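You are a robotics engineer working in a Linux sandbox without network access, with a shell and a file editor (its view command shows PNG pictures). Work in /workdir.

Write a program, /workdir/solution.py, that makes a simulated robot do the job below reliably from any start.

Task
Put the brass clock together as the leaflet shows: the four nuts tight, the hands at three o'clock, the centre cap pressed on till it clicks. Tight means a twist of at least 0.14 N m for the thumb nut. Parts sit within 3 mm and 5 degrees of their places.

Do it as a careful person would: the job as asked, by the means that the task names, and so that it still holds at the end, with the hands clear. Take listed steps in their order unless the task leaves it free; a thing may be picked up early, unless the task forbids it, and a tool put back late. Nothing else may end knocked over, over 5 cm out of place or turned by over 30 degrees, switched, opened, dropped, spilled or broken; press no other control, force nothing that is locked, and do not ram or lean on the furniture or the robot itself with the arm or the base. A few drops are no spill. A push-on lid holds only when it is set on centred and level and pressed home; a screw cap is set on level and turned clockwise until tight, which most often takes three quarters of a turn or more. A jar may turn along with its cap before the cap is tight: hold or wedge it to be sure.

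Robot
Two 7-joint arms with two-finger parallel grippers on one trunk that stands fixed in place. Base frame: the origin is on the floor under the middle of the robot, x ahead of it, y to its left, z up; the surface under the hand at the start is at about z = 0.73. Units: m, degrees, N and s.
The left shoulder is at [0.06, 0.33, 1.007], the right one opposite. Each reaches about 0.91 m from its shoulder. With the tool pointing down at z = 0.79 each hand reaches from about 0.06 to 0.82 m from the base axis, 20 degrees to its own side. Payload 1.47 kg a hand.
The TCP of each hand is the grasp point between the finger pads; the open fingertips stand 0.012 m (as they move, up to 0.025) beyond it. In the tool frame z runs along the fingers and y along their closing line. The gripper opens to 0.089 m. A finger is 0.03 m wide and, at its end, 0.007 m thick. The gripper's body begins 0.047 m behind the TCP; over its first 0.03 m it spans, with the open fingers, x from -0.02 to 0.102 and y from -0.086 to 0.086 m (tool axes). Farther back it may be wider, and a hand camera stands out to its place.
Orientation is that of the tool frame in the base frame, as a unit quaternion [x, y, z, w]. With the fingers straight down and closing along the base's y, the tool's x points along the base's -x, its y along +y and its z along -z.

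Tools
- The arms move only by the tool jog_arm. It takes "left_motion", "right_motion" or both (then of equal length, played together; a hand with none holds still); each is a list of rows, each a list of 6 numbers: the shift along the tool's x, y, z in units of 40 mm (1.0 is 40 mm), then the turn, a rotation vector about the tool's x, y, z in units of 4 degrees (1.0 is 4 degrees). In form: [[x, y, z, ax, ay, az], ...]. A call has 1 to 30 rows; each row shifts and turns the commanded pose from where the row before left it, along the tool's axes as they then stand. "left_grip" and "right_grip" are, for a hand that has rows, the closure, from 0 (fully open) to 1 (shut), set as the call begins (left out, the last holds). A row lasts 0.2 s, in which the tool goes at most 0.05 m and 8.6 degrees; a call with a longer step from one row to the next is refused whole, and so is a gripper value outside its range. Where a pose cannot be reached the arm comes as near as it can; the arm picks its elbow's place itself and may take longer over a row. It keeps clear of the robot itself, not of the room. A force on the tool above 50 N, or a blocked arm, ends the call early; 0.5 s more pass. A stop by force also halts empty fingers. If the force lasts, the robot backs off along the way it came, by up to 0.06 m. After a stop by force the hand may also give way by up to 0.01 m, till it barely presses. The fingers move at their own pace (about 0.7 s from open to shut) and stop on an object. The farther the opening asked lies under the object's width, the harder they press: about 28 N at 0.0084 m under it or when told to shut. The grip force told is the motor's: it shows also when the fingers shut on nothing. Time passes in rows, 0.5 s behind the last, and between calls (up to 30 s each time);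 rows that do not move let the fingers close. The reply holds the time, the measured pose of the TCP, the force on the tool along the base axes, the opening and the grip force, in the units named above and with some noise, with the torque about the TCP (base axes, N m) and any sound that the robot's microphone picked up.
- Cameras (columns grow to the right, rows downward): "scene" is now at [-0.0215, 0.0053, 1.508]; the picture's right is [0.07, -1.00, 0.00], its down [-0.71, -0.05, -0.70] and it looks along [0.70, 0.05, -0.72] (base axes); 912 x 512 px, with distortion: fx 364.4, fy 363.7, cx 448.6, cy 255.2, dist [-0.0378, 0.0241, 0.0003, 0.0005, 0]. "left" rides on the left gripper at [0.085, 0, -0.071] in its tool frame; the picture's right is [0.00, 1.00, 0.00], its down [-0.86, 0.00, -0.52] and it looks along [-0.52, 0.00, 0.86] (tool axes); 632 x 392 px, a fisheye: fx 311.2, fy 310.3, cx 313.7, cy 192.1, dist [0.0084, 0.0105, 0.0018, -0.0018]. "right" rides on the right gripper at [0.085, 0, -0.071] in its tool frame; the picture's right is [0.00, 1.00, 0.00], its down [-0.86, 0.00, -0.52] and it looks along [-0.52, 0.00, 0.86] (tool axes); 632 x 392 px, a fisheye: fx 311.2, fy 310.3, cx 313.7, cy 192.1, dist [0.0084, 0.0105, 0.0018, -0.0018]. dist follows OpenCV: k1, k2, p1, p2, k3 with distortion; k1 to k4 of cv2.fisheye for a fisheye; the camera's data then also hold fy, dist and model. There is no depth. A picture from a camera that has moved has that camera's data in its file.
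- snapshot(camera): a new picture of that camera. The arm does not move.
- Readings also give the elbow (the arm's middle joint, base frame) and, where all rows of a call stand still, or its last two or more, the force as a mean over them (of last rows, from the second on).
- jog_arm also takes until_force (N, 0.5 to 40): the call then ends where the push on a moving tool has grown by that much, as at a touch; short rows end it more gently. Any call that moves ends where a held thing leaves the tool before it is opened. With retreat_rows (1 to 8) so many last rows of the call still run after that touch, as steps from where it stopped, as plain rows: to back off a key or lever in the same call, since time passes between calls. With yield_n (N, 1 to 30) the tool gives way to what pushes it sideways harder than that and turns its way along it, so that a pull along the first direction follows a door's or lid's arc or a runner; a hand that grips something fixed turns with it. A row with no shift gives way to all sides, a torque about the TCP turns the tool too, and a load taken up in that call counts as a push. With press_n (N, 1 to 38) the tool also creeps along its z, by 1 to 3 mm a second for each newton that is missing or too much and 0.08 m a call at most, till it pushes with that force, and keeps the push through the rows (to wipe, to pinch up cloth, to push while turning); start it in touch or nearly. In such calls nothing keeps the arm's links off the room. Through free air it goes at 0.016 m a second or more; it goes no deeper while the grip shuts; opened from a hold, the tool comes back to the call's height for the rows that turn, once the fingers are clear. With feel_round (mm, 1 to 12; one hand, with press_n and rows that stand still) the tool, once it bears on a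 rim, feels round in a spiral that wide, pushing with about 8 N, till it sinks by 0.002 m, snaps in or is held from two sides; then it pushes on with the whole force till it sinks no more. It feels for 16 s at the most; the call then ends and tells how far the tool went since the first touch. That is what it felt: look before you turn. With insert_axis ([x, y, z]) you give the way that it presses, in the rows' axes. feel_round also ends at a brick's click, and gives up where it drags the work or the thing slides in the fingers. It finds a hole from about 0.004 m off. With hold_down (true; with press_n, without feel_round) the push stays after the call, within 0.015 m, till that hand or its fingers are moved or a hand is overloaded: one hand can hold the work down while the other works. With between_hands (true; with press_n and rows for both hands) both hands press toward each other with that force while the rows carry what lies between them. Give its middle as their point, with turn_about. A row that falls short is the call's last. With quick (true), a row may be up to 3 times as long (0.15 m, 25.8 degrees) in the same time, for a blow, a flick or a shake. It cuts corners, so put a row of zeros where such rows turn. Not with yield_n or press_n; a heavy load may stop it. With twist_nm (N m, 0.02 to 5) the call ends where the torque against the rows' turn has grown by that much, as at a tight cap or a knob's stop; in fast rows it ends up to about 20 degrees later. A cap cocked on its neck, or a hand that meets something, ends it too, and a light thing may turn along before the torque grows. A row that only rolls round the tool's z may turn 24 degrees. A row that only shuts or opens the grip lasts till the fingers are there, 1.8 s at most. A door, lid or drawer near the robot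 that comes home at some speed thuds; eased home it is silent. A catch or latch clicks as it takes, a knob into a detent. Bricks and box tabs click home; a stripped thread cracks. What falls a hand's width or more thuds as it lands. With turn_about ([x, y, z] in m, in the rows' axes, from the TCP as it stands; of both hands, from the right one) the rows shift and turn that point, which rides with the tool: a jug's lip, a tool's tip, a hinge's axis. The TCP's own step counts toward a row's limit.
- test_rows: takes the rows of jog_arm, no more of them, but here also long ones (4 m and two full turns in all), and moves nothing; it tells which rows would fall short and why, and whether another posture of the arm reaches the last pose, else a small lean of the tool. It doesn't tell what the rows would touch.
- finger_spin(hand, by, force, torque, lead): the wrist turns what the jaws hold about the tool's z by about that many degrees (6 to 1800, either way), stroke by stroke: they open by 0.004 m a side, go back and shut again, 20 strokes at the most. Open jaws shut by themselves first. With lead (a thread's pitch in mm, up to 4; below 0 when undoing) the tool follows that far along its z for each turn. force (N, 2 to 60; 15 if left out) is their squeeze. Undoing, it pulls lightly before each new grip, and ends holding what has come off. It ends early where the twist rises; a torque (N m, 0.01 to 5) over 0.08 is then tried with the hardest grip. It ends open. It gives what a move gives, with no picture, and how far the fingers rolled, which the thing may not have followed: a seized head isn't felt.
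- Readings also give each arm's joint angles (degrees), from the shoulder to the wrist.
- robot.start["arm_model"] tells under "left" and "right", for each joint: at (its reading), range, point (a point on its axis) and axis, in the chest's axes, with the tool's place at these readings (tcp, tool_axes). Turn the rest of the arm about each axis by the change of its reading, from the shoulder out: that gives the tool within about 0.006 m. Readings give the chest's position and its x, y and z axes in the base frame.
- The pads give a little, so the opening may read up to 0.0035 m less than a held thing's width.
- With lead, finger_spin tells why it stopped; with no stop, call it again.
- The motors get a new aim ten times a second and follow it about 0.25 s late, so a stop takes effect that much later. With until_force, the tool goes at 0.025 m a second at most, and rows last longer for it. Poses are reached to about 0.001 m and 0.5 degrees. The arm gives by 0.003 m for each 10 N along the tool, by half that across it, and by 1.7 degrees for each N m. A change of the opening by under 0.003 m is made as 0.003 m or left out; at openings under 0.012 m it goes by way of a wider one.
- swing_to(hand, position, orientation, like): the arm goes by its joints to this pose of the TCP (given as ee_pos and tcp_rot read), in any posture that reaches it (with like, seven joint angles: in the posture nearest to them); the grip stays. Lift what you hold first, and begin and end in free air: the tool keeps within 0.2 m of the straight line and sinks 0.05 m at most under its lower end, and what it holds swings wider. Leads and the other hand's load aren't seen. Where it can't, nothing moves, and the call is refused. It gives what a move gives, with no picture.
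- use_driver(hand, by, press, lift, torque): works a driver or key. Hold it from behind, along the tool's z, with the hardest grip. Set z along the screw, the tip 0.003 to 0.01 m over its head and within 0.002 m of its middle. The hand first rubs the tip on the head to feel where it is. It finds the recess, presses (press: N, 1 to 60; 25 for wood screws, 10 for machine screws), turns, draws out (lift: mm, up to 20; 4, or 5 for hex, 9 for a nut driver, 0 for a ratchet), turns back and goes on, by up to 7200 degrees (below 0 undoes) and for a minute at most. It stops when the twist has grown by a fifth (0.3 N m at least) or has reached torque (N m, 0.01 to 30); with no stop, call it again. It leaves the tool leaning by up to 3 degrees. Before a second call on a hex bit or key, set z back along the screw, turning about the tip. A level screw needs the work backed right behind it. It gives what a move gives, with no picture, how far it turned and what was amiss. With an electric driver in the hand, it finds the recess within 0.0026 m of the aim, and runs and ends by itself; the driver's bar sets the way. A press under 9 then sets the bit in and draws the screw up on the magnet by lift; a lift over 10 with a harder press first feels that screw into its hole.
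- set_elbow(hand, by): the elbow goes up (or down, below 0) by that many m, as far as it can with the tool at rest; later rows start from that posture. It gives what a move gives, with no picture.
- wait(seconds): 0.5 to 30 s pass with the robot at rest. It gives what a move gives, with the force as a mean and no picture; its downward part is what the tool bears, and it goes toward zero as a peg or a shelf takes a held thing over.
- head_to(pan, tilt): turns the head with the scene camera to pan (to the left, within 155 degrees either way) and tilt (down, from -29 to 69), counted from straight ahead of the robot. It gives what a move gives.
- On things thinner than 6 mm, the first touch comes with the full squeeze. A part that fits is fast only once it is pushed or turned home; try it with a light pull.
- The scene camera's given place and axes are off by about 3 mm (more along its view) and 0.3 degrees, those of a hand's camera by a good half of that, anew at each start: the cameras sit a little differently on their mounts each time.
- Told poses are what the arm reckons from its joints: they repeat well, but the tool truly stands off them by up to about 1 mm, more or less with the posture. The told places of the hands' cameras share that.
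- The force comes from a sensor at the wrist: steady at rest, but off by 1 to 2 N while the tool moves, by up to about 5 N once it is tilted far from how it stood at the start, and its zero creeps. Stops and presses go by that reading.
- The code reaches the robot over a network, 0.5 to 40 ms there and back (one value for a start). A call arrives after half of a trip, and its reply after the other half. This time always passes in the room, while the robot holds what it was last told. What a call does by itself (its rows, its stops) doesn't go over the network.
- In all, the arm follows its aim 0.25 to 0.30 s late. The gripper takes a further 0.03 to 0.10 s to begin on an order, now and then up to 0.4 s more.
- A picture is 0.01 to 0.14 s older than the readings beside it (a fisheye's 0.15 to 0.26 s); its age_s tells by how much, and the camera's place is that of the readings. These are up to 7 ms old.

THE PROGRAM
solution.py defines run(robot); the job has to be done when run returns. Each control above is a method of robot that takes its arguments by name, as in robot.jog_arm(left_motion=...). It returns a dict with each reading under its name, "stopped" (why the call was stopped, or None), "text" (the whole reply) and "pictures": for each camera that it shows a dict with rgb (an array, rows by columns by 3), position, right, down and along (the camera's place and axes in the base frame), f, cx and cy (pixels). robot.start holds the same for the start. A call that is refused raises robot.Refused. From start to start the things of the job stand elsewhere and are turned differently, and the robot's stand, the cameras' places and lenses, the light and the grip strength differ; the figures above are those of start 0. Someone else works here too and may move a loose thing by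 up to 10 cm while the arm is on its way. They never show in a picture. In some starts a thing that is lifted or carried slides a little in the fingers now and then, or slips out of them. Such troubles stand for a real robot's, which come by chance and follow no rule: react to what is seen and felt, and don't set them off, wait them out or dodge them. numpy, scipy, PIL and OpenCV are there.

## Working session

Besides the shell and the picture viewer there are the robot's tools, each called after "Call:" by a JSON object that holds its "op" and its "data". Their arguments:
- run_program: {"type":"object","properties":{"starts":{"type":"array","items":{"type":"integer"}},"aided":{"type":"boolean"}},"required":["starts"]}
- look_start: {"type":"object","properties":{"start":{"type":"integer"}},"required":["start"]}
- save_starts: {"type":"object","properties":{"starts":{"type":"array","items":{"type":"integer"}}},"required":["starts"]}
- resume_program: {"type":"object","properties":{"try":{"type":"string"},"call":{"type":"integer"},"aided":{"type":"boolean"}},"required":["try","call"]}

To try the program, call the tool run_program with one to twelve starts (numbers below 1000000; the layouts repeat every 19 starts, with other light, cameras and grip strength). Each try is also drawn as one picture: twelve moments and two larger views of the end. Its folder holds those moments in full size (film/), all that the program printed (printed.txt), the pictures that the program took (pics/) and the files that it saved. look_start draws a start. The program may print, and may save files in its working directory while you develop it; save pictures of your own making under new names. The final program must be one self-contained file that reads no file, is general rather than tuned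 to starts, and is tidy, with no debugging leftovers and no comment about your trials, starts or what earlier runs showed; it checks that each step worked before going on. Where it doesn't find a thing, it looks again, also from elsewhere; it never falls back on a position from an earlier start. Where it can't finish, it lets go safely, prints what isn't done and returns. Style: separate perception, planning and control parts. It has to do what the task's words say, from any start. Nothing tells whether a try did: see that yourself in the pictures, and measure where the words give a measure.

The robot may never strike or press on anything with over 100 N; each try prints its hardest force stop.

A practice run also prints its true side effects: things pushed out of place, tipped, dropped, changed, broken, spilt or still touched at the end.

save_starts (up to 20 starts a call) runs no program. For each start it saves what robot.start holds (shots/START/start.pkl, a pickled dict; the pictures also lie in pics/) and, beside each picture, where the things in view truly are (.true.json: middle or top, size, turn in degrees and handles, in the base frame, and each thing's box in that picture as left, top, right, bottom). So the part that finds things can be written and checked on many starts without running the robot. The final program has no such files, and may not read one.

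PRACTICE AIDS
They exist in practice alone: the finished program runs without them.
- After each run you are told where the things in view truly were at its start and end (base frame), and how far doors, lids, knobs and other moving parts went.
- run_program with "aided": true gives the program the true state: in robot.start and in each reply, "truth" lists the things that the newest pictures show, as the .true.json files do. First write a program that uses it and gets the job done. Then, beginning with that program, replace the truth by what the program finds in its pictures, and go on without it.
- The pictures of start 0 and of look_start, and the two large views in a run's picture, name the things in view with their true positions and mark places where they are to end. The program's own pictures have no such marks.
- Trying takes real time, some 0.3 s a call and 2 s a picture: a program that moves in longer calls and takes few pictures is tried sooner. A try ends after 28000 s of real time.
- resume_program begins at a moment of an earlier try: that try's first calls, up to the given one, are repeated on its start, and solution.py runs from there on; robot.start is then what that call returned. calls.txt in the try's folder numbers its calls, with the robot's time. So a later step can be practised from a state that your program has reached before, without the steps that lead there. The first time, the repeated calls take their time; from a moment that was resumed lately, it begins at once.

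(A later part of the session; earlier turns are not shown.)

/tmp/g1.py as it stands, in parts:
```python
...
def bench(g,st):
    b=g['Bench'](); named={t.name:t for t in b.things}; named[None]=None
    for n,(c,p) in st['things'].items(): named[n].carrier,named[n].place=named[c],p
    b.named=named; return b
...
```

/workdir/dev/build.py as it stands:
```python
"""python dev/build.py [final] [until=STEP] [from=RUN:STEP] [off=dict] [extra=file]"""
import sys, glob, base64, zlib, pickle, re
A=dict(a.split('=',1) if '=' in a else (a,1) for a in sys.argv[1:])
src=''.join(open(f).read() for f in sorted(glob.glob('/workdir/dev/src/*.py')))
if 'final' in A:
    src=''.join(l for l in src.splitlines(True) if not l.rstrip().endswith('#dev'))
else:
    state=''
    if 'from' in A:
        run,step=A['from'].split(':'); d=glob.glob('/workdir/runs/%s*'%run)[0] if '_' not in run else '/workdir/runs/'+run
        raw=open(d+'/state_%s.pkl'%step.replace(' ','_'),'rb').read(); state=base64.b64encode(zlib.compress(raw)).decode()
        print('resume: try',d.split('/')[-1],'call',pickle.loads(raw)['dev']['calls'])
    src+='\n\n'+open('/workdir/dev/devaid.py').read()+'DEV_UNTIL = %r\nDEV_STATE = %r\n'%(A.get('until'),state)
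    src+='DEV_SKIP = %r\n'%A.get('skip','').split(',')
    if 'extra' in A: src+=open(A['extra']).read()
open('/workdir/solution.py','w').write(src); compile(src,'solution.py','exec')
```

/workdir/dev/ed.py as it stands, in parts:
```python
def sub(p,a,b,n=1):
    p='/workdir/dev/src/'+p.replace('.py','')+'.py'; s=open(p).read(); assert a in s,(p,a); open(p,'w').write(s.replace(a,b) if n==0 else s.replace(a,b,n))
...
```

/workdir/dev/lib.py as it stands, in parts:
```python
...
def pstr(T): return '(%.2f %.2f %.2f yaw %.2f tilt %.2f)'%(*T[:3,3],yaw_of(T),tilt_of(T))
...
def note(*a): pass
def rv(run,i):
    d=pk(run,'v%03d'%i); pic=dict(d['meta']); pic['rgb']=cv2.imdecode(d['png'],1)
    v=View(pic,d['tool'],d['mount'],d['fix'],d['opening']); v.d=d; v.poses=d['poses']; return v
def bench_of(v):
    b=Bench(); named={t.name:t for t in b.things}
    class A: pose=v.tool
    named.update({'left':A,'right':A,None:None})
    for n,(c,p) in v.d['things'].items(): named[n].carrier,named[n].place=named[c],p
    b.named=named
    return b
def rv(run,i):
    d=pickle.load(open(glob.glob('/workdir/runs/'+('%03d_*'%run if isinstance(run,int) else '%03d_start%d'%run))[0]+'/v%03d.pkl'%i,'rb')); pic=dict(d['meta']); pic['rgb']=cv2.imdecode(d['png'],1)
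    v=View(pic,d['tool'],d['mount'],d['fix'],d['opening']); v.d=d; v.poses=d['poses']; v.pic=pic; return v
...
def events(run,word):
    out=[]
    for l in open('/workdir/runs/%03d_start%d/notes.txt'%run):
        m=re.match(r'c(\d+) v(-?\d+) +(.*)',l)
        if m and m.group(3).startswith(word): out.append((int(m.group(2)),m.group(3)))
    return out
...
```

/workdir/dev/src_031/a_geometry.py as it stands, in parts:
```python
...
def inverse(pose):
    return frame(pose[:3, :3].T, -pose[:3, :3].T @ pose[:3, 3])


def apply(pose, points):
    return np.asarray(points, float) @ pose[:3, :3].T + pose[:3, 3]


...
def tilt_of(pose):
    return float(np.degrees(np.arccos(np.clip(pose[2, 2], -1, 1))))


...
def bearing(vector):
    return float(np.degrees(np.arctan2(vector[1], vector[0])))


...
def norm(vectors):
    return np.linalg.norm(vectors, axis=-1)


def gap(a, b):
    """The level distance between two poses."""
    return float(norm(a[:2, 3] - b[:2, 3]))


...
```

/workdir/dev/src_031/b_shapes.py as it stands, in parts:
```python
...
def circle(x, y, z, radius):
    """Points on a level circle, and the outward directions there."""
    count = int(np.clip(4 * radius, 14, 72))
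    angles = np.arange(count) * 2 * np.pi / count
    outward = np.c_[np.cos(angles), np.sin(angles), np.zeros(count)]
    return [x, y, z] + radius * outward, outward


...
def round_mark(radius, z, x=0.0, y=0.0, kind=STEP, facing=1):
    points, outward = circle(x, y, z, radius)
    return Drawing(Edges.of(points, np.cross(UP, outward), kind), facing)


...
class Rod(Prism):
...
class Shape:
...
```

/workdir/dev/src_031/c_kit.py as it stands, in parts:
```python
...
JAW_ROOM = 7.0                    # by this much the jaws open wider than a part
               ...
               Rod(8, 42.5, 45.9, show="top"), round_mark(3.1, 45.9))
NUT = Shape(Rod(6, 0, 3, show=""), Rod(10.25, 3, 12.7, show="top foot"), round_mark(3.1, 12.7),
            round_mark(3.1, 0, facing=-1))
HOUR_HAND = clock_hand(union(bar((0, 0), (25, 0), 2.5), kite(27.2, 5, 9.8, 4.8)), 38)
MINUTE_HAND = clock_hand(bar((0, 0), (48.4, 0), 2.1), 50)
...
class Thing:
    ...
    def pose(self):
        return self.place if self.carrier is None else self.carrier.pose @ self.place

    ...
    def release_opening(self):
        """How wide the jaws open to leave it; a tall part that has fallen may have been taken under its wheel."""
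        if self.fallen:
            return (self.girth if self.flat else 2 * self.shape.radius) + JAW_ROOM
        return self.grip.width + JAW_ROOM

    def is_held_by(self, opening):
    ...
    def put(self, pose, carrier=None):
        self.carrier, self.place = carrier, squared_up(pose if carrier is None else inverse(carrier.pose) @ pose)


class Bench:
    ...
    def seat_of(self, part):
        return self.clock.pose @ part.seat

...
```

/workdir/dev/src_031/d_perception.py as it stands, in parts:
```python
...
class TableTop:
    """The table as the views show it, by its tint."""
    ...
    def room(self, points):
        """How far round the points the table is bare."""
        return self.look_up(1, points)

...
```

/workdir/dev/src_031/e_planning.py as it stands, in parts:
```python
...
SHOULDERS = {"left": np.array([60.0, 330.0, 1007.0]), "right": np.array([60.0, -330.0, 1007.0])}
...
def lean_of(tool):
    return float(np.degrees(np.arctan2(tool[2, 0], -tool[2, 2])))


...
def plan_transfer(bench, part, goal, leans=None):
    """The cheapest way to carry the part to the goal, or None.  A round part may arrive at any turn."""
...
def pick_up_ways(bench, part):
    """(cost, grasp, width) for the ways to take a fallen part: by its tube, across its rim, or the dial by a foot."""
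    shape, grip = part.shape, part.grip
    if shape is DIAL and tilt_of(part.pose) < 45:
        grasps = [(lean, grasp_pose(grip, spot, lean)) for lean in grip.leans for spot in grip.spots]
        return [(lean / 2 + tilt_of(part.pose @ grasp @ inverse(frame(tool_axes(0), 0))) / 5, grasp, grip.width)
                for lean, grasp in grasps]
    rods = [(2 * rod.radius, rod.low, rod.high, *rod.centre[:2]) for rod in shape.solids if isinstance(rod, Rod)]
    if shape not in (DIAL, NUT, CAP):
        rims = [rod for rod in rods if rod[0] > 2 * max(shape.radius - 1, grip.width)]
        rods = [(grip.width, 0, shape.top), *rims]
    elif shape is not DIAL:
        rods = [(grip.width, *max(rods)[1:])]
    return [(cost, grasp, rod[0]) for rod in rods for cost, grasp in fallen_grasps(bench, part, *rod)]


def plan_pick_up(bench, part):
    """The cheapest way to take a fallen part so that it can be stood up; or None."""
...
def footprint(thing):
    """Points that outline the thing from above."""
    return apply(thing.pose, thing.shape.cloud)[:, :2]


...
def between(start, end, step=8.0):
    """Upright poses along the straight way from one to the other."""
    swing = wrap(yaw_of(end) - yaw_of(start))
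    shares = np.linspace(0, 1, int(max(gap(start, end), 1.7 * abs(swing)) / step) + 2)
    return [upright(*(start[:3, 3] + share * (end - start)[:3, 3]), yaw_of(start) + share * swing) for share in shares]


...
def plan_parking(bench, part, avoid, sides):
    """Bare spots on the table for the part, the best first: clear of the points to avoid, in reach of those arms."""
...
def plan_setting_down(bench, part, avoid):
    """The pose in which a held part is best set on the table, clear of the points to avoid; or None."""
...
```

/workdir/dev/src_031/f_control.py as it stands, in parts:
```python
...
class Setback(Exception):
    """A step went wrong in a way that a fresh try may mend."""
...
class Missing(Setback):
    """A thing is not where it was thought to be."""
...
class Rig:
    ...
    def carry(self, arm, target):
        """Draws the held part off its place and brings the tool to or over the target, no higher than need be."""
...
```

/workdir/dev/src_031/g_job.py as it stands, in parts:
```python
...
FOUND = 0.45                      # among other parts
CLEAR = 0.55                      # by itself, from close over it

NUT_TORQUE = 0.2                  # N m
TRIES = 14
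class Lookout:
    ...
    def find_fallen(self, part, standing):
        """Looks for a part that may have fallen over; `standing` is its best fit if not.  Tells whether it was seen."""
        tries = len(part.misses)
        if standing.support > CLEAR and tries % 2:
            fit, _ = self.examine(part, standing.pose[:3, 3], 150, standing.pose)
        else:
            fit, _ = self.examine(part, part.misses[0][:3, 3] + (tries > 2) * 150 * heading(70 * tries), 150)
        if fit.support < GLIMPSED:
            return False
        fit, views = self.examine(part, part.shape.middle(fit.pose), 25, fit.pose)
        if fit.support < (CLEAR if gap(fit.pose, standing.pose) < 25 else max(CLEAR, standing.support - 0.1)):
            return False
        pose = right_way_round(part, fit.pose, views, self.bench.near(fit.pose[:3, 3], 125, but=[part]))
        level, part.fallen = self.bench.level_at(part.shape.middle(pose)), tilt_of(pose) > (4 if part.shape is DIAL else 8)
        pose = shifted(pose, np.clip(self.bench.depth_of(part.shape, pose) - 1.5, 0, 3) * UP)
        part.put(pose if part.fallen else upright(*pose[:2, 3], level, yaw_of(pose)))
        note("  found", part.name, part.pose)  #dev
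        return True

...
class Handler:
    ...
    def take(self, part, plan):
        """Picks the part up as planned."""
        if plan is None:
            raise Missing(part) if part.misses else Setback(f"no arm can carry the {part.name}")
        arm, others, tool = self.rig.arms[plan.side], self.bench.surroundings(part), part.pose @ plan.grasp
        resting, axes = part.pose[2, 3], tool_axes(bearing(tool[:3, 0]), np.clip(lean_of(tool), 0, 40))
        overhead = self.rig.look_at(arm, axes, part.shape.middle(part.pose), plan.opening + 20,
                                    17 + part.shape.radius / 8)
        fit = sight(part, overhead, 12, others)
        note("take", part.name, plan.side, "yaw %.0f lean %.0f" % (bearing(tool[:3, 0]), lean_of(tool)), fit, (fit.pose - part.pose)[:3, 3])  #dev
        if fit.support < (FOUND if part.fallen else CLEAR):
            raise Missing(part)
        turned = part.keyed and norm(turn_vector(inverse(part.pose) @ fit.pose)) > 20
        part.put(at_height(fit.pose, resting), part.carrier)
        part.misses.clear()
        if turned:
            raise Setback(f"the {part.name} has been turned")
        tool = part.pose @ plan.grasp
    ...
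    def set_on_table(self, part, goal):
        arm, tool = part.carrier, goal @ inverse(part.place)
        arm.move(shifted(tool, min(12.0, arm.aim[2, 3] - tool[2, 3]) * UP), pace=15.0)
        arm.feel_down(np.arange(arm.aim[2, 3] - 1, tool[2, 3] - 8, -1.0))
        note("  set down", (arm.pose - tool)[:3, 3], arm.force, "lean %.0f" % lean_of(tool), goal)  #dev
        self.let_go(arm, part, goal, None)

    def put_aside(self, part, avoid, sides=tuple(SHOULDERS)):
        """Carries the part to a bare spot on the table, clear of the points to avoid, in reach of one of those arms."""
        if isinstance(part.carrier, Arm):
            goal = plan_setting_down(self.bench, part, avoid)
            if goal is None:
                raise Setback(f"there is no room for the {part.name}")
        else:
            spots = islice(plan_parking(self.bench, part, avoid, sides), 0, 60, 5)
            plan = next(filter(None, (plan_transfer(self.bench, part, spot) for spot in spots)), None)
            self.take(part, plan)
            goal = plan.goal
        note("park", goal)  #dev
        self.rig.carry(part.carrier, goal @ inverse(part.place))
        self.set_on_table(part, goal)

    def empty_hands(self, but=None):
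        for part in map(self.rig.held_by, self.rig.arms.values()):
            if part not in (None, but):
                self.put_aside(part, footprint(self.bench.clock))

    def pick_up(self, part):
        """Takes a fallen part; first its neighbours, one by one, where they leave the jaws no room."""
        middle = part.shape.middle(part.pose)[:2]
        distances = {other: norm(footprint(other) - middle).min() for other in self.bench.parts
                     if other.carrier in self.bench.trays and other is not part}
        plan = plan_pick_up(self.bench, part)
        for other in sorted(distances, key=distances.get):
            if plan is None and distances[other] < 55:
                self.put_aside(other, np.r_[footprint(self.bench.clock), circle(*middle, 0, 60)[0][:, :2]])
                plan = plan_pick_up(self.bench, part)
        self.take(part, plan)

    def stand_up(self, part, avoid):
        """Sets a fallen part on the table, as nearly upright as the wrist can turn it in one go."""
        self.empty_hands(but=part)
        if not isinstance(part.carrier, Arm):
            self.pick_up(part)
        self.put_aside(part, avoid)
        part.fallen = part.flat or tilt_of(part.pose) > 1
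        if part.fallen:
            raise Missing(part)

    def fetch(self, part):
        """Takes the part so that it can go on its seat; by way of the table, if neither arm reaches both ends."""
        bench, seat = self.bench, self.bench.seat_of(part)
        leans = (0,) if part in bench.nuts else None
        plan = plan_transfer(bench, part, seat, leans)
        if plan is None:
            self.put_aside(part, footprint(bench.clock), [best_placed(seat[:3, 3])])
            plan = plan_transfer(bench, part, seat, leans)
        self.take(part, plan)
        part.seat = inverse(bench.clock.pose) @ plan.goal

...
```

View /tmp/a.png

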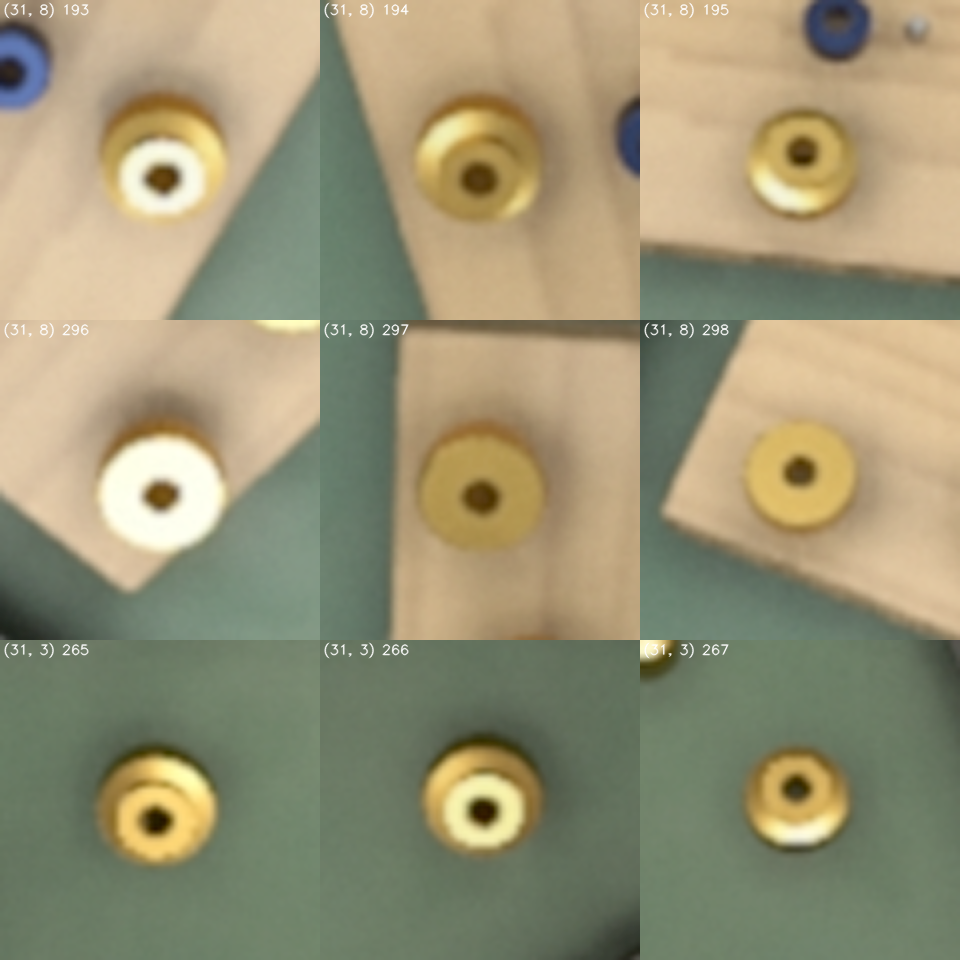

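```bash
cd /workdir && grep -h -B1 -A1 "  found" runs/02[1-9]_*/notes.txt runs/031_*/notes.txt | grep examined | sed -E 's/.*examined ([a-z ]+[0-9]?) \((.*)\) (s[0-9.]+) (n[0-9]+).*/\1 \3 \4 \2/' | sort | cut -c1-100; grep -h "holes\|numerals" runs/031_*/notes.txt
```

```text
hour hand s0.89 n208 621.29 -256.35 743.26 yaw -1.18 tilt 3.2
hour hand s0.89 n217 621.32 -256.39 743.16 yaw -1.42 tilt 2.4
hour hand s0.89 n264 621.66 -256.65 743.27 yaw -1.09 tilt 3.4
hour hand s0.89 n276 580.37 -290.62 743.62 yaw -0.86 tilt 2.1
hour hand s0.91 n265 580.49 -290.71 743.38 yaw -1.02 tilt 1.9
hour hand s0.92 n205 621.30 -256.55 743.15 yaw -1.14 tilt 1.5
hour hand s0.92 n205 621.40 -256.74 742.46 yaw 0.03 tilt 0.7
hour hand s0.92 n270 580.35 -290.65 743.49 yaw -1.22 tilt 2.4
hour hand s0.95 n205 621.53 -256.71 742.98 yaw -1.09 tilt 1.3
hour hand s0.95 n265 580.40 -290.60 743.18 yaw -1.03 tilt 2.1
hour wheel s0.85 n309 661.09 226.80 743.30 yaw 120.00 tilt 1.3
hour wheel s0.95 n327 641.81 236.88 743.31 yaw -119.90 tilt 0.8
minute hand s0.76 n143 1045.33 -200.70 736.08 yaw 131.09 tilt 90.4
minute hand s0.93 n341 627.30 -282.98 743.37 yaw 2.12 tilt 1.3
minute hand s0.93 n341 627.55 -283.04 743.19 yaw 1.90 tilt 1.8
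minute hand s0.93 n361 627.34 -283.27 743.75 yaw 2.40 tilt 4.7
minute hand s0.94 n341 586.94 -332.76 743.43 yaw -10.26 tilt 1.3
minute hand s0.94 n341 627.46 -283.22 743.33 yaw 2.05 tilt 2.9
minute hand s0.94 n343 627.44 -283.08 743.49 yaw 2.33 tilt 1.9
minute hand s0.95 n337 587.00 -332.81 743.07 yaw -10.25 tilt 1.9
minute hand s0.95 n340 586.99 -332.63 743.28 yaw -10.34 tilt 1.4
minute hand s0.95 n340 587.13 -332.61 743.44 yaw -10.50 tilt 1.3
minute hand s0.95 n341 627.34 -283.01 743.48 yaw 2.15 tilt 1.8
minute hand s0.96 n341 587.19 -332.70 743.38 yaw -10.35 tilt 1.5
nut 1 s0.71 n243 596.47 -67.28 727.81 yaw -20.00 tilt 10.3
nut 1 s0.72 n233 597.93 -66.33 729.15 yaw -159.59 tilt 20.6
nut 1 s0.73 n235 597.99 -66.39 729.06 yaw -19.77 tilt 20.5
nut 1 s0.75 n244 729.27 150.78 728.28 yaw -121.10 tilt 13.8
nut 1 s0.77 n235 679.32 148.91 728.40 yaw 159.59 tilt 14.5
nut 1 s0.77 n244 552.64 148.76 728.02 yaw 159.55 tilt 13.8
nut 1 s0.78 n227 576.10 127.70 728.72 yaw 59.25 tilt 20.7
nut 1 s0.87 n246 597.07 -89.39 744.37 yaw 140.29 tilt 2.9
nut 1 s0.89 n246 585.06 -91.89 744.67 yaw 99.59 tilt 2.1
nut 4 s0.77 n228 591.90 -254.25 741.28 yaw -179.96 tilt 6.5
nut 4 s0.94 n246 590.08 -222.95 744.04 yaw -100.00 tilt 2.5
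c137 v26   holes 0.04 0.21
c207 v38   holes None -0.21
c281 v54   numerals 0.05
c136 v26   holes None -0.14
c176 v36   holes None -0.13
c254 v56   holes -0.02 -0.00
c330 v70   holes None 0.01
c412 v90   holes None -0.12
c478 v104   numerals 0.04
```

```bash
cd /workdir && grep -h "examined" runs/02[1-9]_*/notes.txt runs/031_*/notes.txt | grep -v "hand\|nut" | sed -E 's/.*examined ([a-z ]+[0-9]?) \((.*)\) (s[0-9.]+) (n[0-9]+).*/\1 \3 \4 \2/' | cut -c1-100; grep -n "cap\|holes\|set down" runs/031_start3/notes.txt | cut -c1-200 | head -30;  grep -n "cap\|holes\|set down" runs/031_start8/notes.txt | cut -c1-200 | head -50
```

```text
anchor s0.40 n503 730.70 396.51 761.46 yaw -141.47 tilt 107.2
anchor s0.61 n487 735.10 395.89 769.95 yaw -33.84 tilt 119.6
anchor s0.34 n522 740.79 371.08 760.91 yaw -34.55 tilt 108.6
anchor s0.60 n485 734.88 395.91 769.66 yaw -31.24 tilt 119.3
anchor s0.61 n506 590.84 444.95 741.25 yaw 29.67 tilt 95.1
anchor s0.47 n507 589.98 445.30 746.38 yaw 22.56 tilt 102.9
anchor s0.61 n515 591.34 445.56 741.31 yaw 32.22 tilt 94.7
anchor s0.66 n500 590.87 444.68 742.55 yaw 35.80 tilt 101.8
anchor s0.67 n502 602.65 399.44 740.96 yaw -106.34 tilt 99.7
anchor s0.72 n514 602.20 400.31 740.53 yaw -104.27 tilt 101.1
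anchor s0.67 n509 599.90 468.06 740.95 yaw -107.20 tilt 99.8
anchor s0.70 n507 599.97 467.24 741.03 yaw -107.19 tilt 100.4
anchor s0.65 n508 608.20 421.02 740.55 yaw -109.14 tilt 99.9
anchor s0.71 n515 607.92 421.21 741.11 yaw -107.42 tilt 101.3
anchor s0.66 n510 617.32 487.92 741.34 yaw -109.79 tilt 100.2
anchor s0.68 n491 617.08 488.56 741.03 yaw -108.24 tilt 100.5
anchor s0.67 n507 607.29 458.63 740.65 yaw -110.65 tilt 100.2
anchor s0.66 n496 607.18 457.73 741.29 yaw -111.80 tilt 100.0
escape wheel s0.65 n390 692.45 369.43 747.92 yaw 81.88 tilt 42.8
escape wheel s0.67 n390 692.15 369.49 747.32 yaw 81.56 tilt 41.9
barrel s0.56 n473 890.88 427.90 761.78 yaw 177.29 tilt 129.4
barrel s0.57 n472 891.06 428.51 761.10 yaw -175.55 tilt 129.5
barrel s0.66 n585 659.42 542.47 730.86 yaw -130.00 tilt 0.7
barrel s0.66 n598 659.28 542.30 730.33 yaw -130.00 tilt 1.1
large wheel s0.77 n503 780.25 315.66 744.84 yaw -40.00 tilt 0.4
large wheel s0.77 n506 779.96 316.20 744.28 yaw 160.00 tilt 1.4
anchor s0.32 n340 609.86 263.64 746.31 yaw -75.93 tilt 6.7
anchor s0.22 n460 614.59 288.24 742.03 yaw 86.06 tilt 7.1
anchor s0.39 n295 739.23 390.83 763.89 yaw -71.64 tilt 115.9
anchor s0.21 n428 724.74 391.19 743.41 yaw 153.99 tilt 6.7
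anchor s0.37 n203 684.01 377.11 742.66 yaw 87.73 tilt 7.3
anchor s0.22 n423 689.74 376.14 742.88 yaw 74.95 tilt 1.6
escape wheel s0.70 n349 645.99 356.19 762.64 yaw 50.84 tilt 109.1
escape wheel s0.68 n335 646.22 356.34 762.22 yaw 46.90 tilt 108.4
escape wheel s0.68 n388 601.74 488.17 733.69 yaw 29.53 tilt 39.5
escape wheel s0.64 n389 602.09 487.88 734.04 yaw 22.16 tilt 39.6
barrel s0.72 n353 834.62 481.03 731.44 yaw 150.00 tilt 0.6
barrel s0.74 n595 835.26 481.54 731.36 yaw -20.10 tilt 0.2
anchor s0.27 n493 822.26 450.06 761.45 yaw -6.92 tilt 108.9
anchor s0.25 n422 820.54 432.64 743.20 yaw -70.06 tilt 6.6
anchor s0.27 n303 810.91 432.66 774.26 yaw -143.42 tilt 129.1
anchor s0.64 n472 604.99 563.64 756.15 yaw -57.85 tilt 120.2
anchor s0.67 n497 605.24 563.37 755.84 yaw -57.51 tilt 119.0
anchor s0.71 n509 600.20 493.32 732.32 yaw -91.52 tilt 27.3
anchor s0.71 n520 600.15 493.16 732.18 yaw -91.15 tilt 27.3
escape wheel s0.59 n377 586.25 361.04 748.53 yaw 6.34 tilt 111.0
escape wheel s0.57 n350 587.23 360.82 747.31 yaw 5.68 tilt 107.8
escape wheel s0.62 n397 583.65 441.06 733.69 yaw -109.72 tilt 41.7
escape wheel s0.66 n400 583.72 440.81 733.59 yaw -109.97 tilt 41.8
pillar 1 s0.85 n246 672.26 -188.18 750.80 yaw 112.55 tilt 90.3
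pillar 1 s0.85 n220 672.55 -188.10 750.20 yaw 112.95 tilt 89.5
pillar 1 s0.86 n264 720.61 -333.71 738.48 yaw -105.26 tilt 92.1
pillar 1 s0.86 n231 720.61 -333.33 737.93 yaw -105.73 tilt 91.5
pillar 1 s0.86 n279 713.39 -377.69 737.61 yaw -107.28 tilt 91.6
pillar 1 s0.83 n247 713.25 -377.04 737.08 yaw -105.56 tilt 89.5
pillar 1 s0.90 n231 618.45 -433.52 737.13 yaw 164.99 tilt 89.7
pillar 1 s0.87 n250 574.06 -422.73 738.04 yaw -13.59 tilt 91.9
pillar 2 s0.86 n219 631.51 -184.18 751.70 yaw -116.83 tilt 92.0
pillar 2 s0.85 n259 631.63 -184.55 751.50 yaw -118.07 tilt 91.8
pillar 2 s0.83 n262 704.51 -393.77 737.15 yaw 77.25 tilt 90.0
pillar 2 s0.84 n248 714.98 -348.62 737.09 yaw -103.70 tilt 89.9
pillar 3 s0.87 n210 648.04 -225.25 750.70 yaw 141.53 tilt 89.6
pillar 3 s0.78 n254 647.73 -225.09 750.60 yaw 141.87 tilt 90.3
anchor s0.43 n270 764.01 327.80 762.87 yaw -77.63 tilt 113.2
anchor s0.38 n267 732.10 328.04 745.92 yaw -116.71 tilt 27.3
anchor s0.44 n272 763.35 327.55 764.87 yaw -63.48 tilt 115.7
anchor s0.33 n276 734.86 326.89 746.33 yaw -127.94 tilt 28.1
anchor s0.43 n179 710.31 367.32 744.35 yaw 91.77 tilt 6.1
anchor s0.19 n375 710.26 367.14 743.06 yaw 73.31 tilt 1.9
escape wheel s0.76 n354 599.91 268.97 764.23 yaw -178.24 tilt 133.5
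escape wheel s0.76 n352 600.16 268.65 764.32 yaw 174.35 tilt 133.3
escape wheel s0.68 n388 737.36 -271.53 733.09 yaw 80.47 tilt 41.7
escape wheel s0.65 n385 737.39 -271.58 732.72 yaw 80.46 tilt 41.2
barrel s0.63 n348 738.07 355.02 775.63 yaw -75.58 tilt 131.2
barrel s0.62 n377 738.23 354.89 776.16 yaw -77.96 tilt 131.1
barrel s0.80 n597 704.57 527.06 730.52 yaw -0.00 tilt 0.7
barrel s0.81 n598 704.58 527.11 730.60 yaw 50.00 tilt 0.7
large wheel s0.80 n500 726.31 308.22 746.97 yaw -121.43 tilt 20.5
large wheel s0.80 n499 726.17 308.20 746.49 yaw -130.49 tilt 20.0
large wheel s0.85 n503 720.76 301.61 744.95 yaw 59.96 tilt 0.3
large wheel s0.81 n509 720.93 301.63 745.21 yaw -50.00 tilt 0.3
medium wheel s0.77 n477 629.00 110.94 734.80 yaw 31.31 tilt 59.1
medium wheel s0.68 n442 629.28 110.22 733.28 yaw 31.25 tilt 58.2
pillar 1 s0.84 n235 645.20 -84.03 744.51 yaw 130.01 tilt 0.2
pillar 1 s0.77 n235 645.07 -84.08 744.21 yaw 119.98 tilt 0.2
pillar 2 s0.79 n235 645.48 -128.92 744.18 yaw -10.00 tilt 0.5
pillar 2 s0.78 n232 645.65 -128.86 744.06 yaw -10.00 tilt 0.5
pillar 3 s0.89 n237 642.78 -167.77 751.78 yaw 132.32 tilt 91.3
pillar 3 s0.89 n247 612.04 -133.68 751.13 yaw -48.07 tilt 90.8
anchor s0.78 n531 618.36 217.66 743.65 yaw -177.57 tilt 101.8
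anchor s0.79 n526 618.50 217.85 742.91 yaw -177.59 tilt 101.1
anchor s0.78 n502 596.66 435.22 742.83 yaw 149.09 tilt 101.0
anchor s0.76 n522 596.44 435.14 742.95 yaw 148.91 tilt 100.8
anchor s0.76 n497 597.45 494.14 742.86 yaw 146.99 tilt 100.7
anchor s0.78 n516 597.55 494.03 742.70 yaw 147.64 tilt 100.8
anchor s0.83 n515 600.90 501.70 742.92 yaw 128.95 tilt 100.6
anchor s0.78 n494 600.82 501.97 743.16 yaw 128.94 tilt 101.1
pillar 3 s0.87 n229 633.58 -170.33 750.97 yaw 10.28 tilt 90.9
pillar 3 s0.83 n248 633.54 -170.26 751.55 yaw 9.88 tilt 92.4
pillar 3 s0.93 n187 719.58 -382.75 736.26 yaw 72.83 tilt 86.9
pillar 3 s0.80 n186 719.68 -382.45 735.58 yaw 72.43 tilt 84.1
pillar 3 s0.76 n231 708.08 -430.99 730.33 yaw 160.00 tilt 0.8
pillar 3 s0.76 n232 708.26 -430.83 730.48 yaw 50.06 tilt 0.5
anchor s0.68 n506 684.73 403.10 744.40 yaw -65.76 tilt 0.7
anchor s0.70 n505 684.70 403.28 744.21 yaw -65.64 tilt 1.1
cap s0.88 n149 591.89 168.25 736.64 yaw 67.43 tilt 91.5
cap s0.87 n150 591.71 168.32 737.41 yaw 66.04 tilt 93.7
cap s1.00 n150 625.24 149.19 729.86 yaw -160.09 tilt 1.4
cap s0.97 n150 625.39 149.25 730.10 yaw 20.00 tilt 1.3
dial s0.97 n614 786.81 -339.73 730.91 yaw -30.47 tilt 0.6
dial s0.99 n613 786.86 -339.70 730.68 yaw 42.25 tilt 0.6
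hour wheel s0.84 n313 661.06 226.73 743.11 yaw 60.00 tilt 1.3
hour wheel s0.85 n309 661.09 226.80 743.30 yaw 120.00 tilt 1.3
cap s0.94 n103 542.56 100.99 730.14 yaw -60.30 tilt 2.2
cap s0.94 n100 542.71 100.18 730.11 yaw -20.01 tilt 2.9
cap s0.96 n116 542.77 100.66 730.09 yaw -40.02 tilt 1.8
cap s0.95 n101 542.65 100.71 730.07 yaw -40.16 tilt 1.2
cap s0.59 n100 1012.64 -122.16 729.58 yaw 20.00 tilt 4.9
cap s0.60 n124 1015.55 -133.54 729.69 yaw 20.00 tilt 13.0
cap s0.49 n76 669.09 -125.26 756.29 yaw -39.09 tilt 127.5
cap s0.78 n77 681.43 -148.71 737.78 yaw -175.21 tilt 90.7
cap s0.63 n139 739.12 -163.96 735.14 yaw 4.55 tilt 82.8
cap s0.64 n83 740.53 -161.77 733.09 yaw 3.84 tilt 76.6
cap s0.47 n91 706.47 325.90 748.85 yaw 82.16 tilt 36.0
cap s0.55 n55 715.41 317.08 757.69 yaw 95.13 tilt 176.2
cap s0.92 n48 540.59 103.14 735.20 yaw 139.17 tilt 34.9
cap s0.95 n108 542.61 101.01 730.31 yaw -40.09 tilt 0.7
dial s0.98 n609 752.63 -292.31 730.91 yaw 65.55 tilt 0.1
dial s0.96 n611 752.65 -292.18 730.99 yaw 53.63
hour wheel s0.91 n327 641.57 236.95 743.39 yaw 60.00 tilt 1.7
hour wheel s0.95 n327 641.81 236.88 743.31 yaw -119.90 tilt 0.8
7:c13 v2 survey cap (588.44 37.70 729.99 yaw 0.00) s0.73 n49
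12:c28 v6 take cap left yaw -30 lean 0 (588.53 38.52 729.99 yaw 0.00) s0.67 n49 [0.09 0.82 -0.01]
17:c40 v7   set down [0.29 1.00 0.04] [-0.10 0.40 0.30] lean 0 (570.00 140.00 730.00 yaw 15.00)
21:c58 v9   set down [0.23 -0.86 0.27] [-0.30 0.20 -7.80] lean 12 (608.00 20.00 746.00 yaw 0.00)
25:c76 v13 take cap right yaw 45 lean 0 (570.18 140.96 730.00 yaw 15.00) s0.70 n50 [0.18 0.96 -0.00]
28:c91 v15 DROP cap [5.55 -11.26 72.18] [([613.0, 324.0, 767.0], -93.0, 0)]
30:c93 v15 LOST cap (577.17 134.23 802.19 yaw 14.92 tilt 9.4)
31:c115 v20 find cap (594.99 173.05 730.00 yaw -0.00) s0.58 n50 (570.77 204.13 744.00 yaw 0.00) s0.56 n50 (577.17 134.23 744.00 yaw 0.00) s0.00 n0 was (577.17 134.23 730.00 yaw 14.92)
32:c124 v23   examined cap (591.89 168.25 736.64 yaw 67.43 tilt 91.5) s0.88 n149 middle [594.27 174.30 736.47] heading 69
35:c137 v26   examined cap (591.71 168.32 737.41 yaw 66.04 tilt 93.7) s0.87 n150 middle [594.22 174.30 736.99] heading 67
36:c137 v26   holes 0.04 0.21
37:c137 v26   found cap (595.96 178.44 736.70 yaw -111.62 tilt 86.3)
40:c144 v27 take cap left yaw -113 lean 5 (595.83 178.30 736.70 yaw -111.59 tilt 86.3) s0.73 n48 [-0.13 -0.14 -0.01]
47:c163 v28   set down [-0.31 -0.51 0.05] [0.00 0.50 0.90] lean 65 (627.11 150.07 733.07 yaw -0.08 tilt 26.4)
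48:c167 v28 SETBACK the cap is not where it was
51:c189 v32 find cap (624.74 149.58 730.00 yaw 0.00) s0.69 n49 (575.21 205.58 744.00 yaw -0.00) s0.38 n50 (627.11 150.07 744.00 yaw 0.00) s0.00 n0 was (627.11 150.07 733.07 yaw -0.08 tilt 26.4)
52:c198 v35   examined cap (625.24 149.19 729.86 yaw -160.09 tilt 1.4) s1.00 n150 middle [625.08 149.22 736.36] heading 170
53:c207 v38   examined cap (625.39 149.25 730.10 yaw 20.00 tilt 1.3) s0.97 n150 middle [625.24 149.30 736.59] heading 162
54:c207 v38   holes None -0.21
55:c207 v38   found cap (625.39 149.25 730.00 yaw 20.00)
56:c210 v39 take cap left yaw -25 lean 0 (625.24 148.68 730.00 yaw 20.00) s0.82 n49 [-0.15 -0.57 -0.00]
59:c218 v40 RECOVERED cap (625.33 147.82 730.01 yaw 20.00) [([613.0, 324.0, 767.0], -93.0, 0)]
60:c221 v40 == done drop 0 cap t=410
235:c1150 v257   set down [0.99 1.19 1.22] [0.70 0.00 -0.30] lean 13 (580.00 130.00 730.00 yaw 90.00)
248:c1211 v269   set down [0.68 -0.15 2.86] [-0.20 -0.20 1.40] lean 26 (550.00 150.00 730.00 yaw 60.00)
261:c1272 v281   set down [0.64 1.20 2.23] [0.50 -0.60 0.10] lean 4 (680.00 150.00 730.00 yaw 135.00)
272:c1327 v293   set down [0.35 0.15 2.13] [0.90 -0.30 -0.30] lean 0 (730.00 150.00 730.00 yaw -180.00)
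283:c1382 v305   set down [0.86 0.93 2.13] [1.00 -0.30 -0.20] lean 4 (680.00 140.00 730.00 yaw -135.00)
7:c13 v2 survey cap (602.66 84.92 729.99 yaw 0.00) s0.81 n48
12:c28 v6 take cap left yaw -15 lean 0 (602.01 84.27 729.99 yaw 0.00) s0.76 n50 [-0.64 -0.65 -0.01]
17:c40 v7   set down [-0.14 -0.39 0.28] [0.20 0.40 0.60] lean -0 (570.00 150.00 730.00 yaw -15.00)
21:c58 v9   set down [-0.66 -0.16 8.11] [-0.80 1.90 -1.90] lean 6 (608.00 28.00 746.00 yaw 0.00)
25:c77 v13 take cap left yaw 0 lean 0 (569.22 149.50 729.99 yaw -15.00) s0.78 n50 [-0.78 -0.50 -0.01]
28:c92 v15 DROP cap [15.66 -9.34 86.09] [([628.0, 332.0, 767.0], -88.0, 0)]
30:c93 v15 LOST cap (579.42 134.94 816.77 yaw -14.85 tilt 15.5)
31:c114 v20 find cap (542.29 100.68 730.00 yaw 0.00) s0.78 n50 (594.91 210.16 744.00 yaw 0.00) s0.50 n50 (579.42 134.94 744.00 yaw 0.00) s0.00 n0 was (579.42 134.94 730.00 yaw -14.85)
32:c123 v23   examined cap (542.56 100.99 730.14 yaw -60.30 tilt 2.2) s0.94 n103 middle [542.34 100.86 736.64] heading -149
35:c136 v26   examined cap (542.71 100.18 730.11 yaw -20.01 tilt 2.9) s0.94 n100 middle [542.52 100.44 736.60] heading 127
36:c136 v26   holes None -0.14
37:c136 v26   found cap (542.71 100.18 730.00 yaw -20.01)
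38:c136 v26 SETBACK the cap is not where it was
39:c154 v30 find cap (542.36 101.11 730.00 yaw 0.00) s0.84 n50 (594.67 209.82 744.00 yaw 0.00) s0.44 n50 (579.42 134.94 744.00 yaw 0.00) s0.00 n0 was (542.71 100.18 730.00 yaw -20.01)
40:c163 v33   examined cap (542.77 100.66 730.09 yaw -40.02 tilt 1.8) s0.96 n116 middle [542.59 100.74 736.59] heading 154
43:c176 v36   examined cap (542.65 100.71 730.07 yaw -40.16 tilt 1.2) s0.95 n101 middle [542.52 100.65 736.57] heading -157
44:c176 v36   holes None -0.13
45:c176 v36   found cap (542.65 100.71 730.00 yaw -40.16)
46:c176 v36 SETBACK the cap is not where it was
47:c194 v40 find cap (994.69 -161.09 730.00 yaw -0.00) s0.78 n50 (593.46 444.08 744.00 yaw 0.00) s0.41 n51 (672.23 -218.27 744.00 yaw 0.00) s0.38 n50 was (542.65 100.71 730.00 yaw -40.16)
48:c205 v43   examined cap (1012.64 -122.16 729.58 yaw 20.00 tilt 4.9) s0.59 n100 middle [1012.71 -121.60 736.05] heading 83
49:c214 v46   examined cap (1015.55 -133.54 729.69 yaw 20.00 tilt 13.0) s0.60 n124 middle [1015.07 -132.16 736.02] heading 109
50:c214 v46 SETBACK the cap is not where it was
51:c234 v50 find cap (939.55 103.59 730.00 yaw -0.00) s0.65 n37 (599.26 211.88 744.00 yaw 0.00) s0.42 n50 (677.25 -216.32 744.00 yaw 0.00) s0.57 n51 was (994.69 -161.09 730.00 yaw -0.00)
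52:c245 v53   examined cap (669.09 -125.26 756.29 yaw -39.09 tilt 127.5) s0.49 n76 middle [673.48 -127.98 752.34] heading -32
53:c254 v56   examined cap (681.43 -148.71 737.78 yaw -175.21 tilt 90.7) s0.78 n77 middle [674.93 -148.92 737.71] heading -178
54:c254 v56   holes -0.02 -0.00
55:c254 v56   found cap (670.43 -149.06 740.66 yaw -1.11 tilt 89.3)
61:c269 v58   set down [0.21 -0.81 -0.12] [0.30 -0.10 0.00] lean 0 (650.00 -380.00 730.00 yaw -13.63)
67:c287 v60   set down [0.05 -0.53 -0.07] [0.60 -0.30 0.40] lean -0 (700.00 -380.00 730.00 yaw -13.63)
68:c290 v60 SETBACK the cap is not where it was
69:c310 v64 find cap (665.84 -406.40 730.00 yaw 0.00) s0.54 n50 (591.07 444.98 744.00 yaw -0.00) s0.44 n50 (675.90 -228.03 744.00 yaw 0.00) s0.56 n50 was (670.43 -149.06 740.66 yaw -1.11 tilt 89.3)
70:c321 v67   examined cap (739.12 -163.96 735.14 yaw 4.55 tilt 82.8) s0.63 n139 middle [745.54 -163.34 735.95] heading 6
71:c330 v70   examined cap (740.53 -161.77 733.09 yaw 3.84 tilt 76.6) s0.64 n83 middle [746.83 -161.24 734.60] heading 5
72:c330 v70   holes None 0.01
73:c330 v70   found cap (740.53 -161.77 735.21 yaw 3.84 tilt 76.6)
74:c330 v70 SETBACK the cap is not where it was
75:c350 v74 find cap (715.58 -401.32 730.00 yaw -0.00) s0.52 n50 (593.55 443.75 744.00 yaw 0.00) s0.38 n50 (672.82 -216.91 744.00 yaw 0.00) s0.44 n50 was (740.53 -161.77 735.21 yaw 3.84 tilt 76.6)
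76:c359 v77   examined cap (706.47 325.90 748.85 yaw 82.16 tilt 36.0) s0.47 n91 middle [706.53 329.72 754.11] heading 89
77:c368 v80   examined cap (715.41 317.08 757.69 yaw 95.13 tilt 176.2) s0.55 n55 middle [715.50 317.49 751.20] heading 78
78:c368 v80 SETBACK the cap is not where it was
81:c390 v84 find cap (665.79 -395.94 730.00 yaw 0.00) s0.54 n50 (600.16 210.86 744.00 yaw 0.00) s0.52 n50 (580.00 -329.97 744.00 yaw -0.00) s0.45 n49 was (740.53 -161.77 735.21 yaw 3.84 tilt 76.6)
82:c399 v87   examined cap (540.59 103.14 735.20 yaw 139.17 tilt 34.9) s0.92 n48 middle [538.23 106.01 740.53] heading 130
85:c412 v90   examined cap (542.61 101.01 730.31 yaw -40.09 tilt 0.7) s0.95 n108 middle [542.54 100.98 736.81] heading -157
86:c412 v90   holes None -0.12
87:c412 v90   found cap (542.61 101.01 730.00 yaw -40.09)
88:c412 v90 SETBACK the cap is not where it was
```

```bash
cd /workdir && cat dev/ed.py && python - <<'EOF'
exec(open('/workdir/dev/ed.py').read())
sub('c_kit.py','''NUT = Shape(Rod(6, 0, 3, show=""), Rod(10.25, 3, 12.7, show="top foot"), round_mark(3.1, 12.7),
            round_mark(3.1, 0, facing=-1))
''','''NUT = Shape(Rod(7, 0, 3, show=""), Rod(10.25, 3, 12.7, show="top foot"), round_mark(3.1, 12.7))
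NUT.lying = Shape(Rod(7, 0, 5, show="foot"), Rod(10.45, 5, 12.7, show="top foot sides"), round_mark(3.1, 12.7),
                  round_mark(2.9, 0, facing=-1))
''')
sub('c_kit.py','''        if self.fallen:
            return (self.girth if self.flat else 2 * self.shape.radius) + JAW_ROOM
        return self.grip.width + JAW_ROOM
''','''        return (2 * self.shape.radius if self.fallen and not self.flat else self.girth or self.grip.width) + JAW_ROOM
''')
sub('g_job.py','''CLEAR = 0.55                      # by itself, from close over it
''','''CLEAR = 0.55                      # by itself, from close over it
PLAIN = 0.8                       # a flat part that may lie anyhow
''')
sub('g_job.py','''        if fit.support < (CLEAR if gap(fit.pose, standing.pose) < 25 else max(CLEAR, standing.support - 0.1)):
            return False
''','''        rival = standing.support - 0.1 if gap(fit.pose, standing.pose) > 25 else 0.0
        if fit.support < max(PLAIN if part.flat and tries < 5 else CLEAR, rival):
            return False
''')
between('g_job.py','    def put_aside(self, part, avoid','    def empty_hands','''    def carry_to_table(self, part, goal):
        note("park", goal)  #dev
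        self.rig.carry(part.carrier, goal @ inverse(part.place))
        self.set_on_table(part, goal)

    def move_off(self, part, avoid, sides=tuple(SHOULDERS)):
        """Takes a standing part by its usual grip to a bare spot.  Tells whether there was a way to do so."""
        spots = islice(plan_parking(self.bench, part, avoid, sides), 0, 60, 5)
        plan = next(filter(None, (plan_transfer(self.bench, part, spot) for spot in spots)), None)
        if plan is not None:
            self.take(part, plan)
            self.carry_to_table(part, plan.goal)
        return plan is not None

    def put_aside(self, part, avoid, sides=tuple(SHOULDERS)):
        """Brings the part to a bare spot on the table, clear of the points to avoid, in reach of one of those arms."""
        if not isinstance(part.carrier, Arm):
            if not part.fallen and self.move_off(part, avoid, sides):
                return
            self.pick_up(part)
        goal = plan_setting_down(self.bench, part, avoid)
        if goal is None:
            raise Setback(f"there is no room for the {part.name}")
        self.carry_to_table(part, goal)

''')
between('g_job.py','    def pick_up(self, part):','    def fetch(self','''    def pick_up(self, part):
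        """Takes a part any way it can be had; first its neighbours, one by one, where they leave the jaws no room."""
        middle = part.shape.middle(part.pose)[:2]
        distances = {other: norm(footprint(other) - middle).min() for other in self.bench.parts
                     if other.carrier in self.bench.trays and other is not part}
        avoid = np.r_[footprint(self.bench.clock), circle(*middle, 0, 60)[0][:, :2]]
        plan = plan_pick_up(self.bench, part)
        for other in sorted(distances, key=distances.get):
            if plan is None and distances[other] < 55 and self.move_off(other, avoid):
                plan = plan_pick_up(self.bench, part)
        self.take(part, plan)

    def stand_up(self, part, avoid):
        """Sets a fallen part on the table, as nearly upright as the wrist can turn it in one go."""
        self.empty_hands(but=part)
        self.put_aside(part, avoid)
        part.fallen = part.flat or tilt_of(part.pose) > 1
        if part.fallen:
            raise Missing(part)

''')
sub('e_planning.py','''    """(cost, grasp, width) for the ways to take a fallen part: by its tube, across its rim, or the dial by a foot."""
    shape, grip = part.shape, part.grip
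''','''    """(cost, grasp, width) for the ways to take a fallen part: by its tube, across its rim, or the dial by a foot."""
    shape, grip = part.shape, part.grip
    if part not in bench.may_topple:
        return []
''')
EOF
cat > /tmp/pl.py <<'EOF'
exec(open('/workdir/dev/lib.py').read())
import time
def tb(b,run):
    b.table=TableTop([rv(run,i) for i in range(3)])
for run,i,name in (((31,3),162,'minute hand'),((31,8),27,'cap'),((31,8),None,'hour hand'),((31,8),None,'minute hand'),((31,3),None,'hour hand')):
    if i is None:
        ev=events(run,'found '+name)
        i=ev[0][0]+1
    v=rv(run,i); b=bench_of(v); tb(b,run); p=b.named[name]
    t=time.time(); pl=plan_pick_up(b,p)
    print(run,name,pstr(p.pose),p.carrier, 'usual', plan_transfer(b,p,b.seat_of(p)) is not None, time.time()-t)
    if pl:
        T=p.pose@pl.grasp; print('   ',pl.side,pl.width,pl.opening,'yaw %.0f lean %.0f'%(bearing(T[:3,0]),lean_of(T)),T[:3,3], apply(inverse(pl.grasp),[0,0,p.grip.height]))
        class A: pose=T; side=pl.side
        p.girth=pl.width; p.put(p.pose,A); g=plan_setting_down(b,p,footprint(b.clock)); print('   ',pstr(g))
EOF
python /tmp/pl.py
```

```text
def sub(p,a,b,n=1):
    p='/workdir/dev/src/'+p.replace('.py','')+'.py'; s=open(p).read(); assert a in s,(p,a); open(p,'w').write(s.replace(a,b) if n==0 else s.replace(a,b,n))
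def between(p,a,b,new):
    p='/workdir/dev/src/'+p.replace('.py','')+'.py'; s=open(p).read(); i=s.index(a); j=s.index(b,i) if b else len(s); open(p,'w').write(s[:i]+new+s[j:])
(31, 3) minute hand (586.99 -332.63 744.00 yaw -10.34 tilt 0.00) None usual False 0.4275782108306885
    right 14 24 yaw 40 lean -5 [ 580.06 -338.44  772.28] [11.04  0.   22.4 ]
    (660.00 -450.00 730.00 yaw -60.00 tilt 0.00)
(31, 8) cap (542.71 100.18 730.00 yaw -20.01 tilt 0.00) None usual False 3.0509464740753174
    left 14 24 yaw -80 lean 5 [540.48 112.85 760.36] [10.74  0.   24.89]
    (570.00 140.00 730.00 yaw 30.00 tilt 0.00)
(31, 8) hour hand (621.32 -256.39 744.00 yaw -1.42 tilt 0.00) None usual False 0.4177377223968506
    right 14 24 yaw -40 lean -5 [ 614.39 -250.58  772.28] [11.04  0.   22.4 ]
    (640.00 -460.00 730.00 yaw 30.00 tilt 0.00)
(31, 8) minute hand (627.46 -283.22 744.00 yaw 2.05 tilt 0.00) None usual False 0.43196892738342285
    right 14 24 yaw -0 lean 5 [ 636.51 -283.22  772.28] [-11.04   0.    22.4 ]
    (640.00 -460.00 730.00 yaw -15.00 tilt 0.00)
(31, 3) hour hand (580.35 -290.65 744.00 yaw -1.22 tilt 0.00) None usual False 0.40240001678466797
    right 14 19 yaw -20 lean -5 [ 571.85 -287.55  772.28] [11.04 -0.   22.4 ]
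    (660.00 -440.00 730.00 yaw 15.00 tilt 0.00)
```

```bash
cd /workdir && cp -r dev/src dev/src_032 && python dev/build.py && python dev/lint.py
```

```text
unknown attrs ['b64decode', 'close', 'decompress', 'finger_spin', 'format_exc', 'jog_arm', 'snapshot', 'swing_to', 'wait', 'write']
unused ['DevStop', '_', '__getattr__', '_time', 'run']
lines 2420 long 15
```

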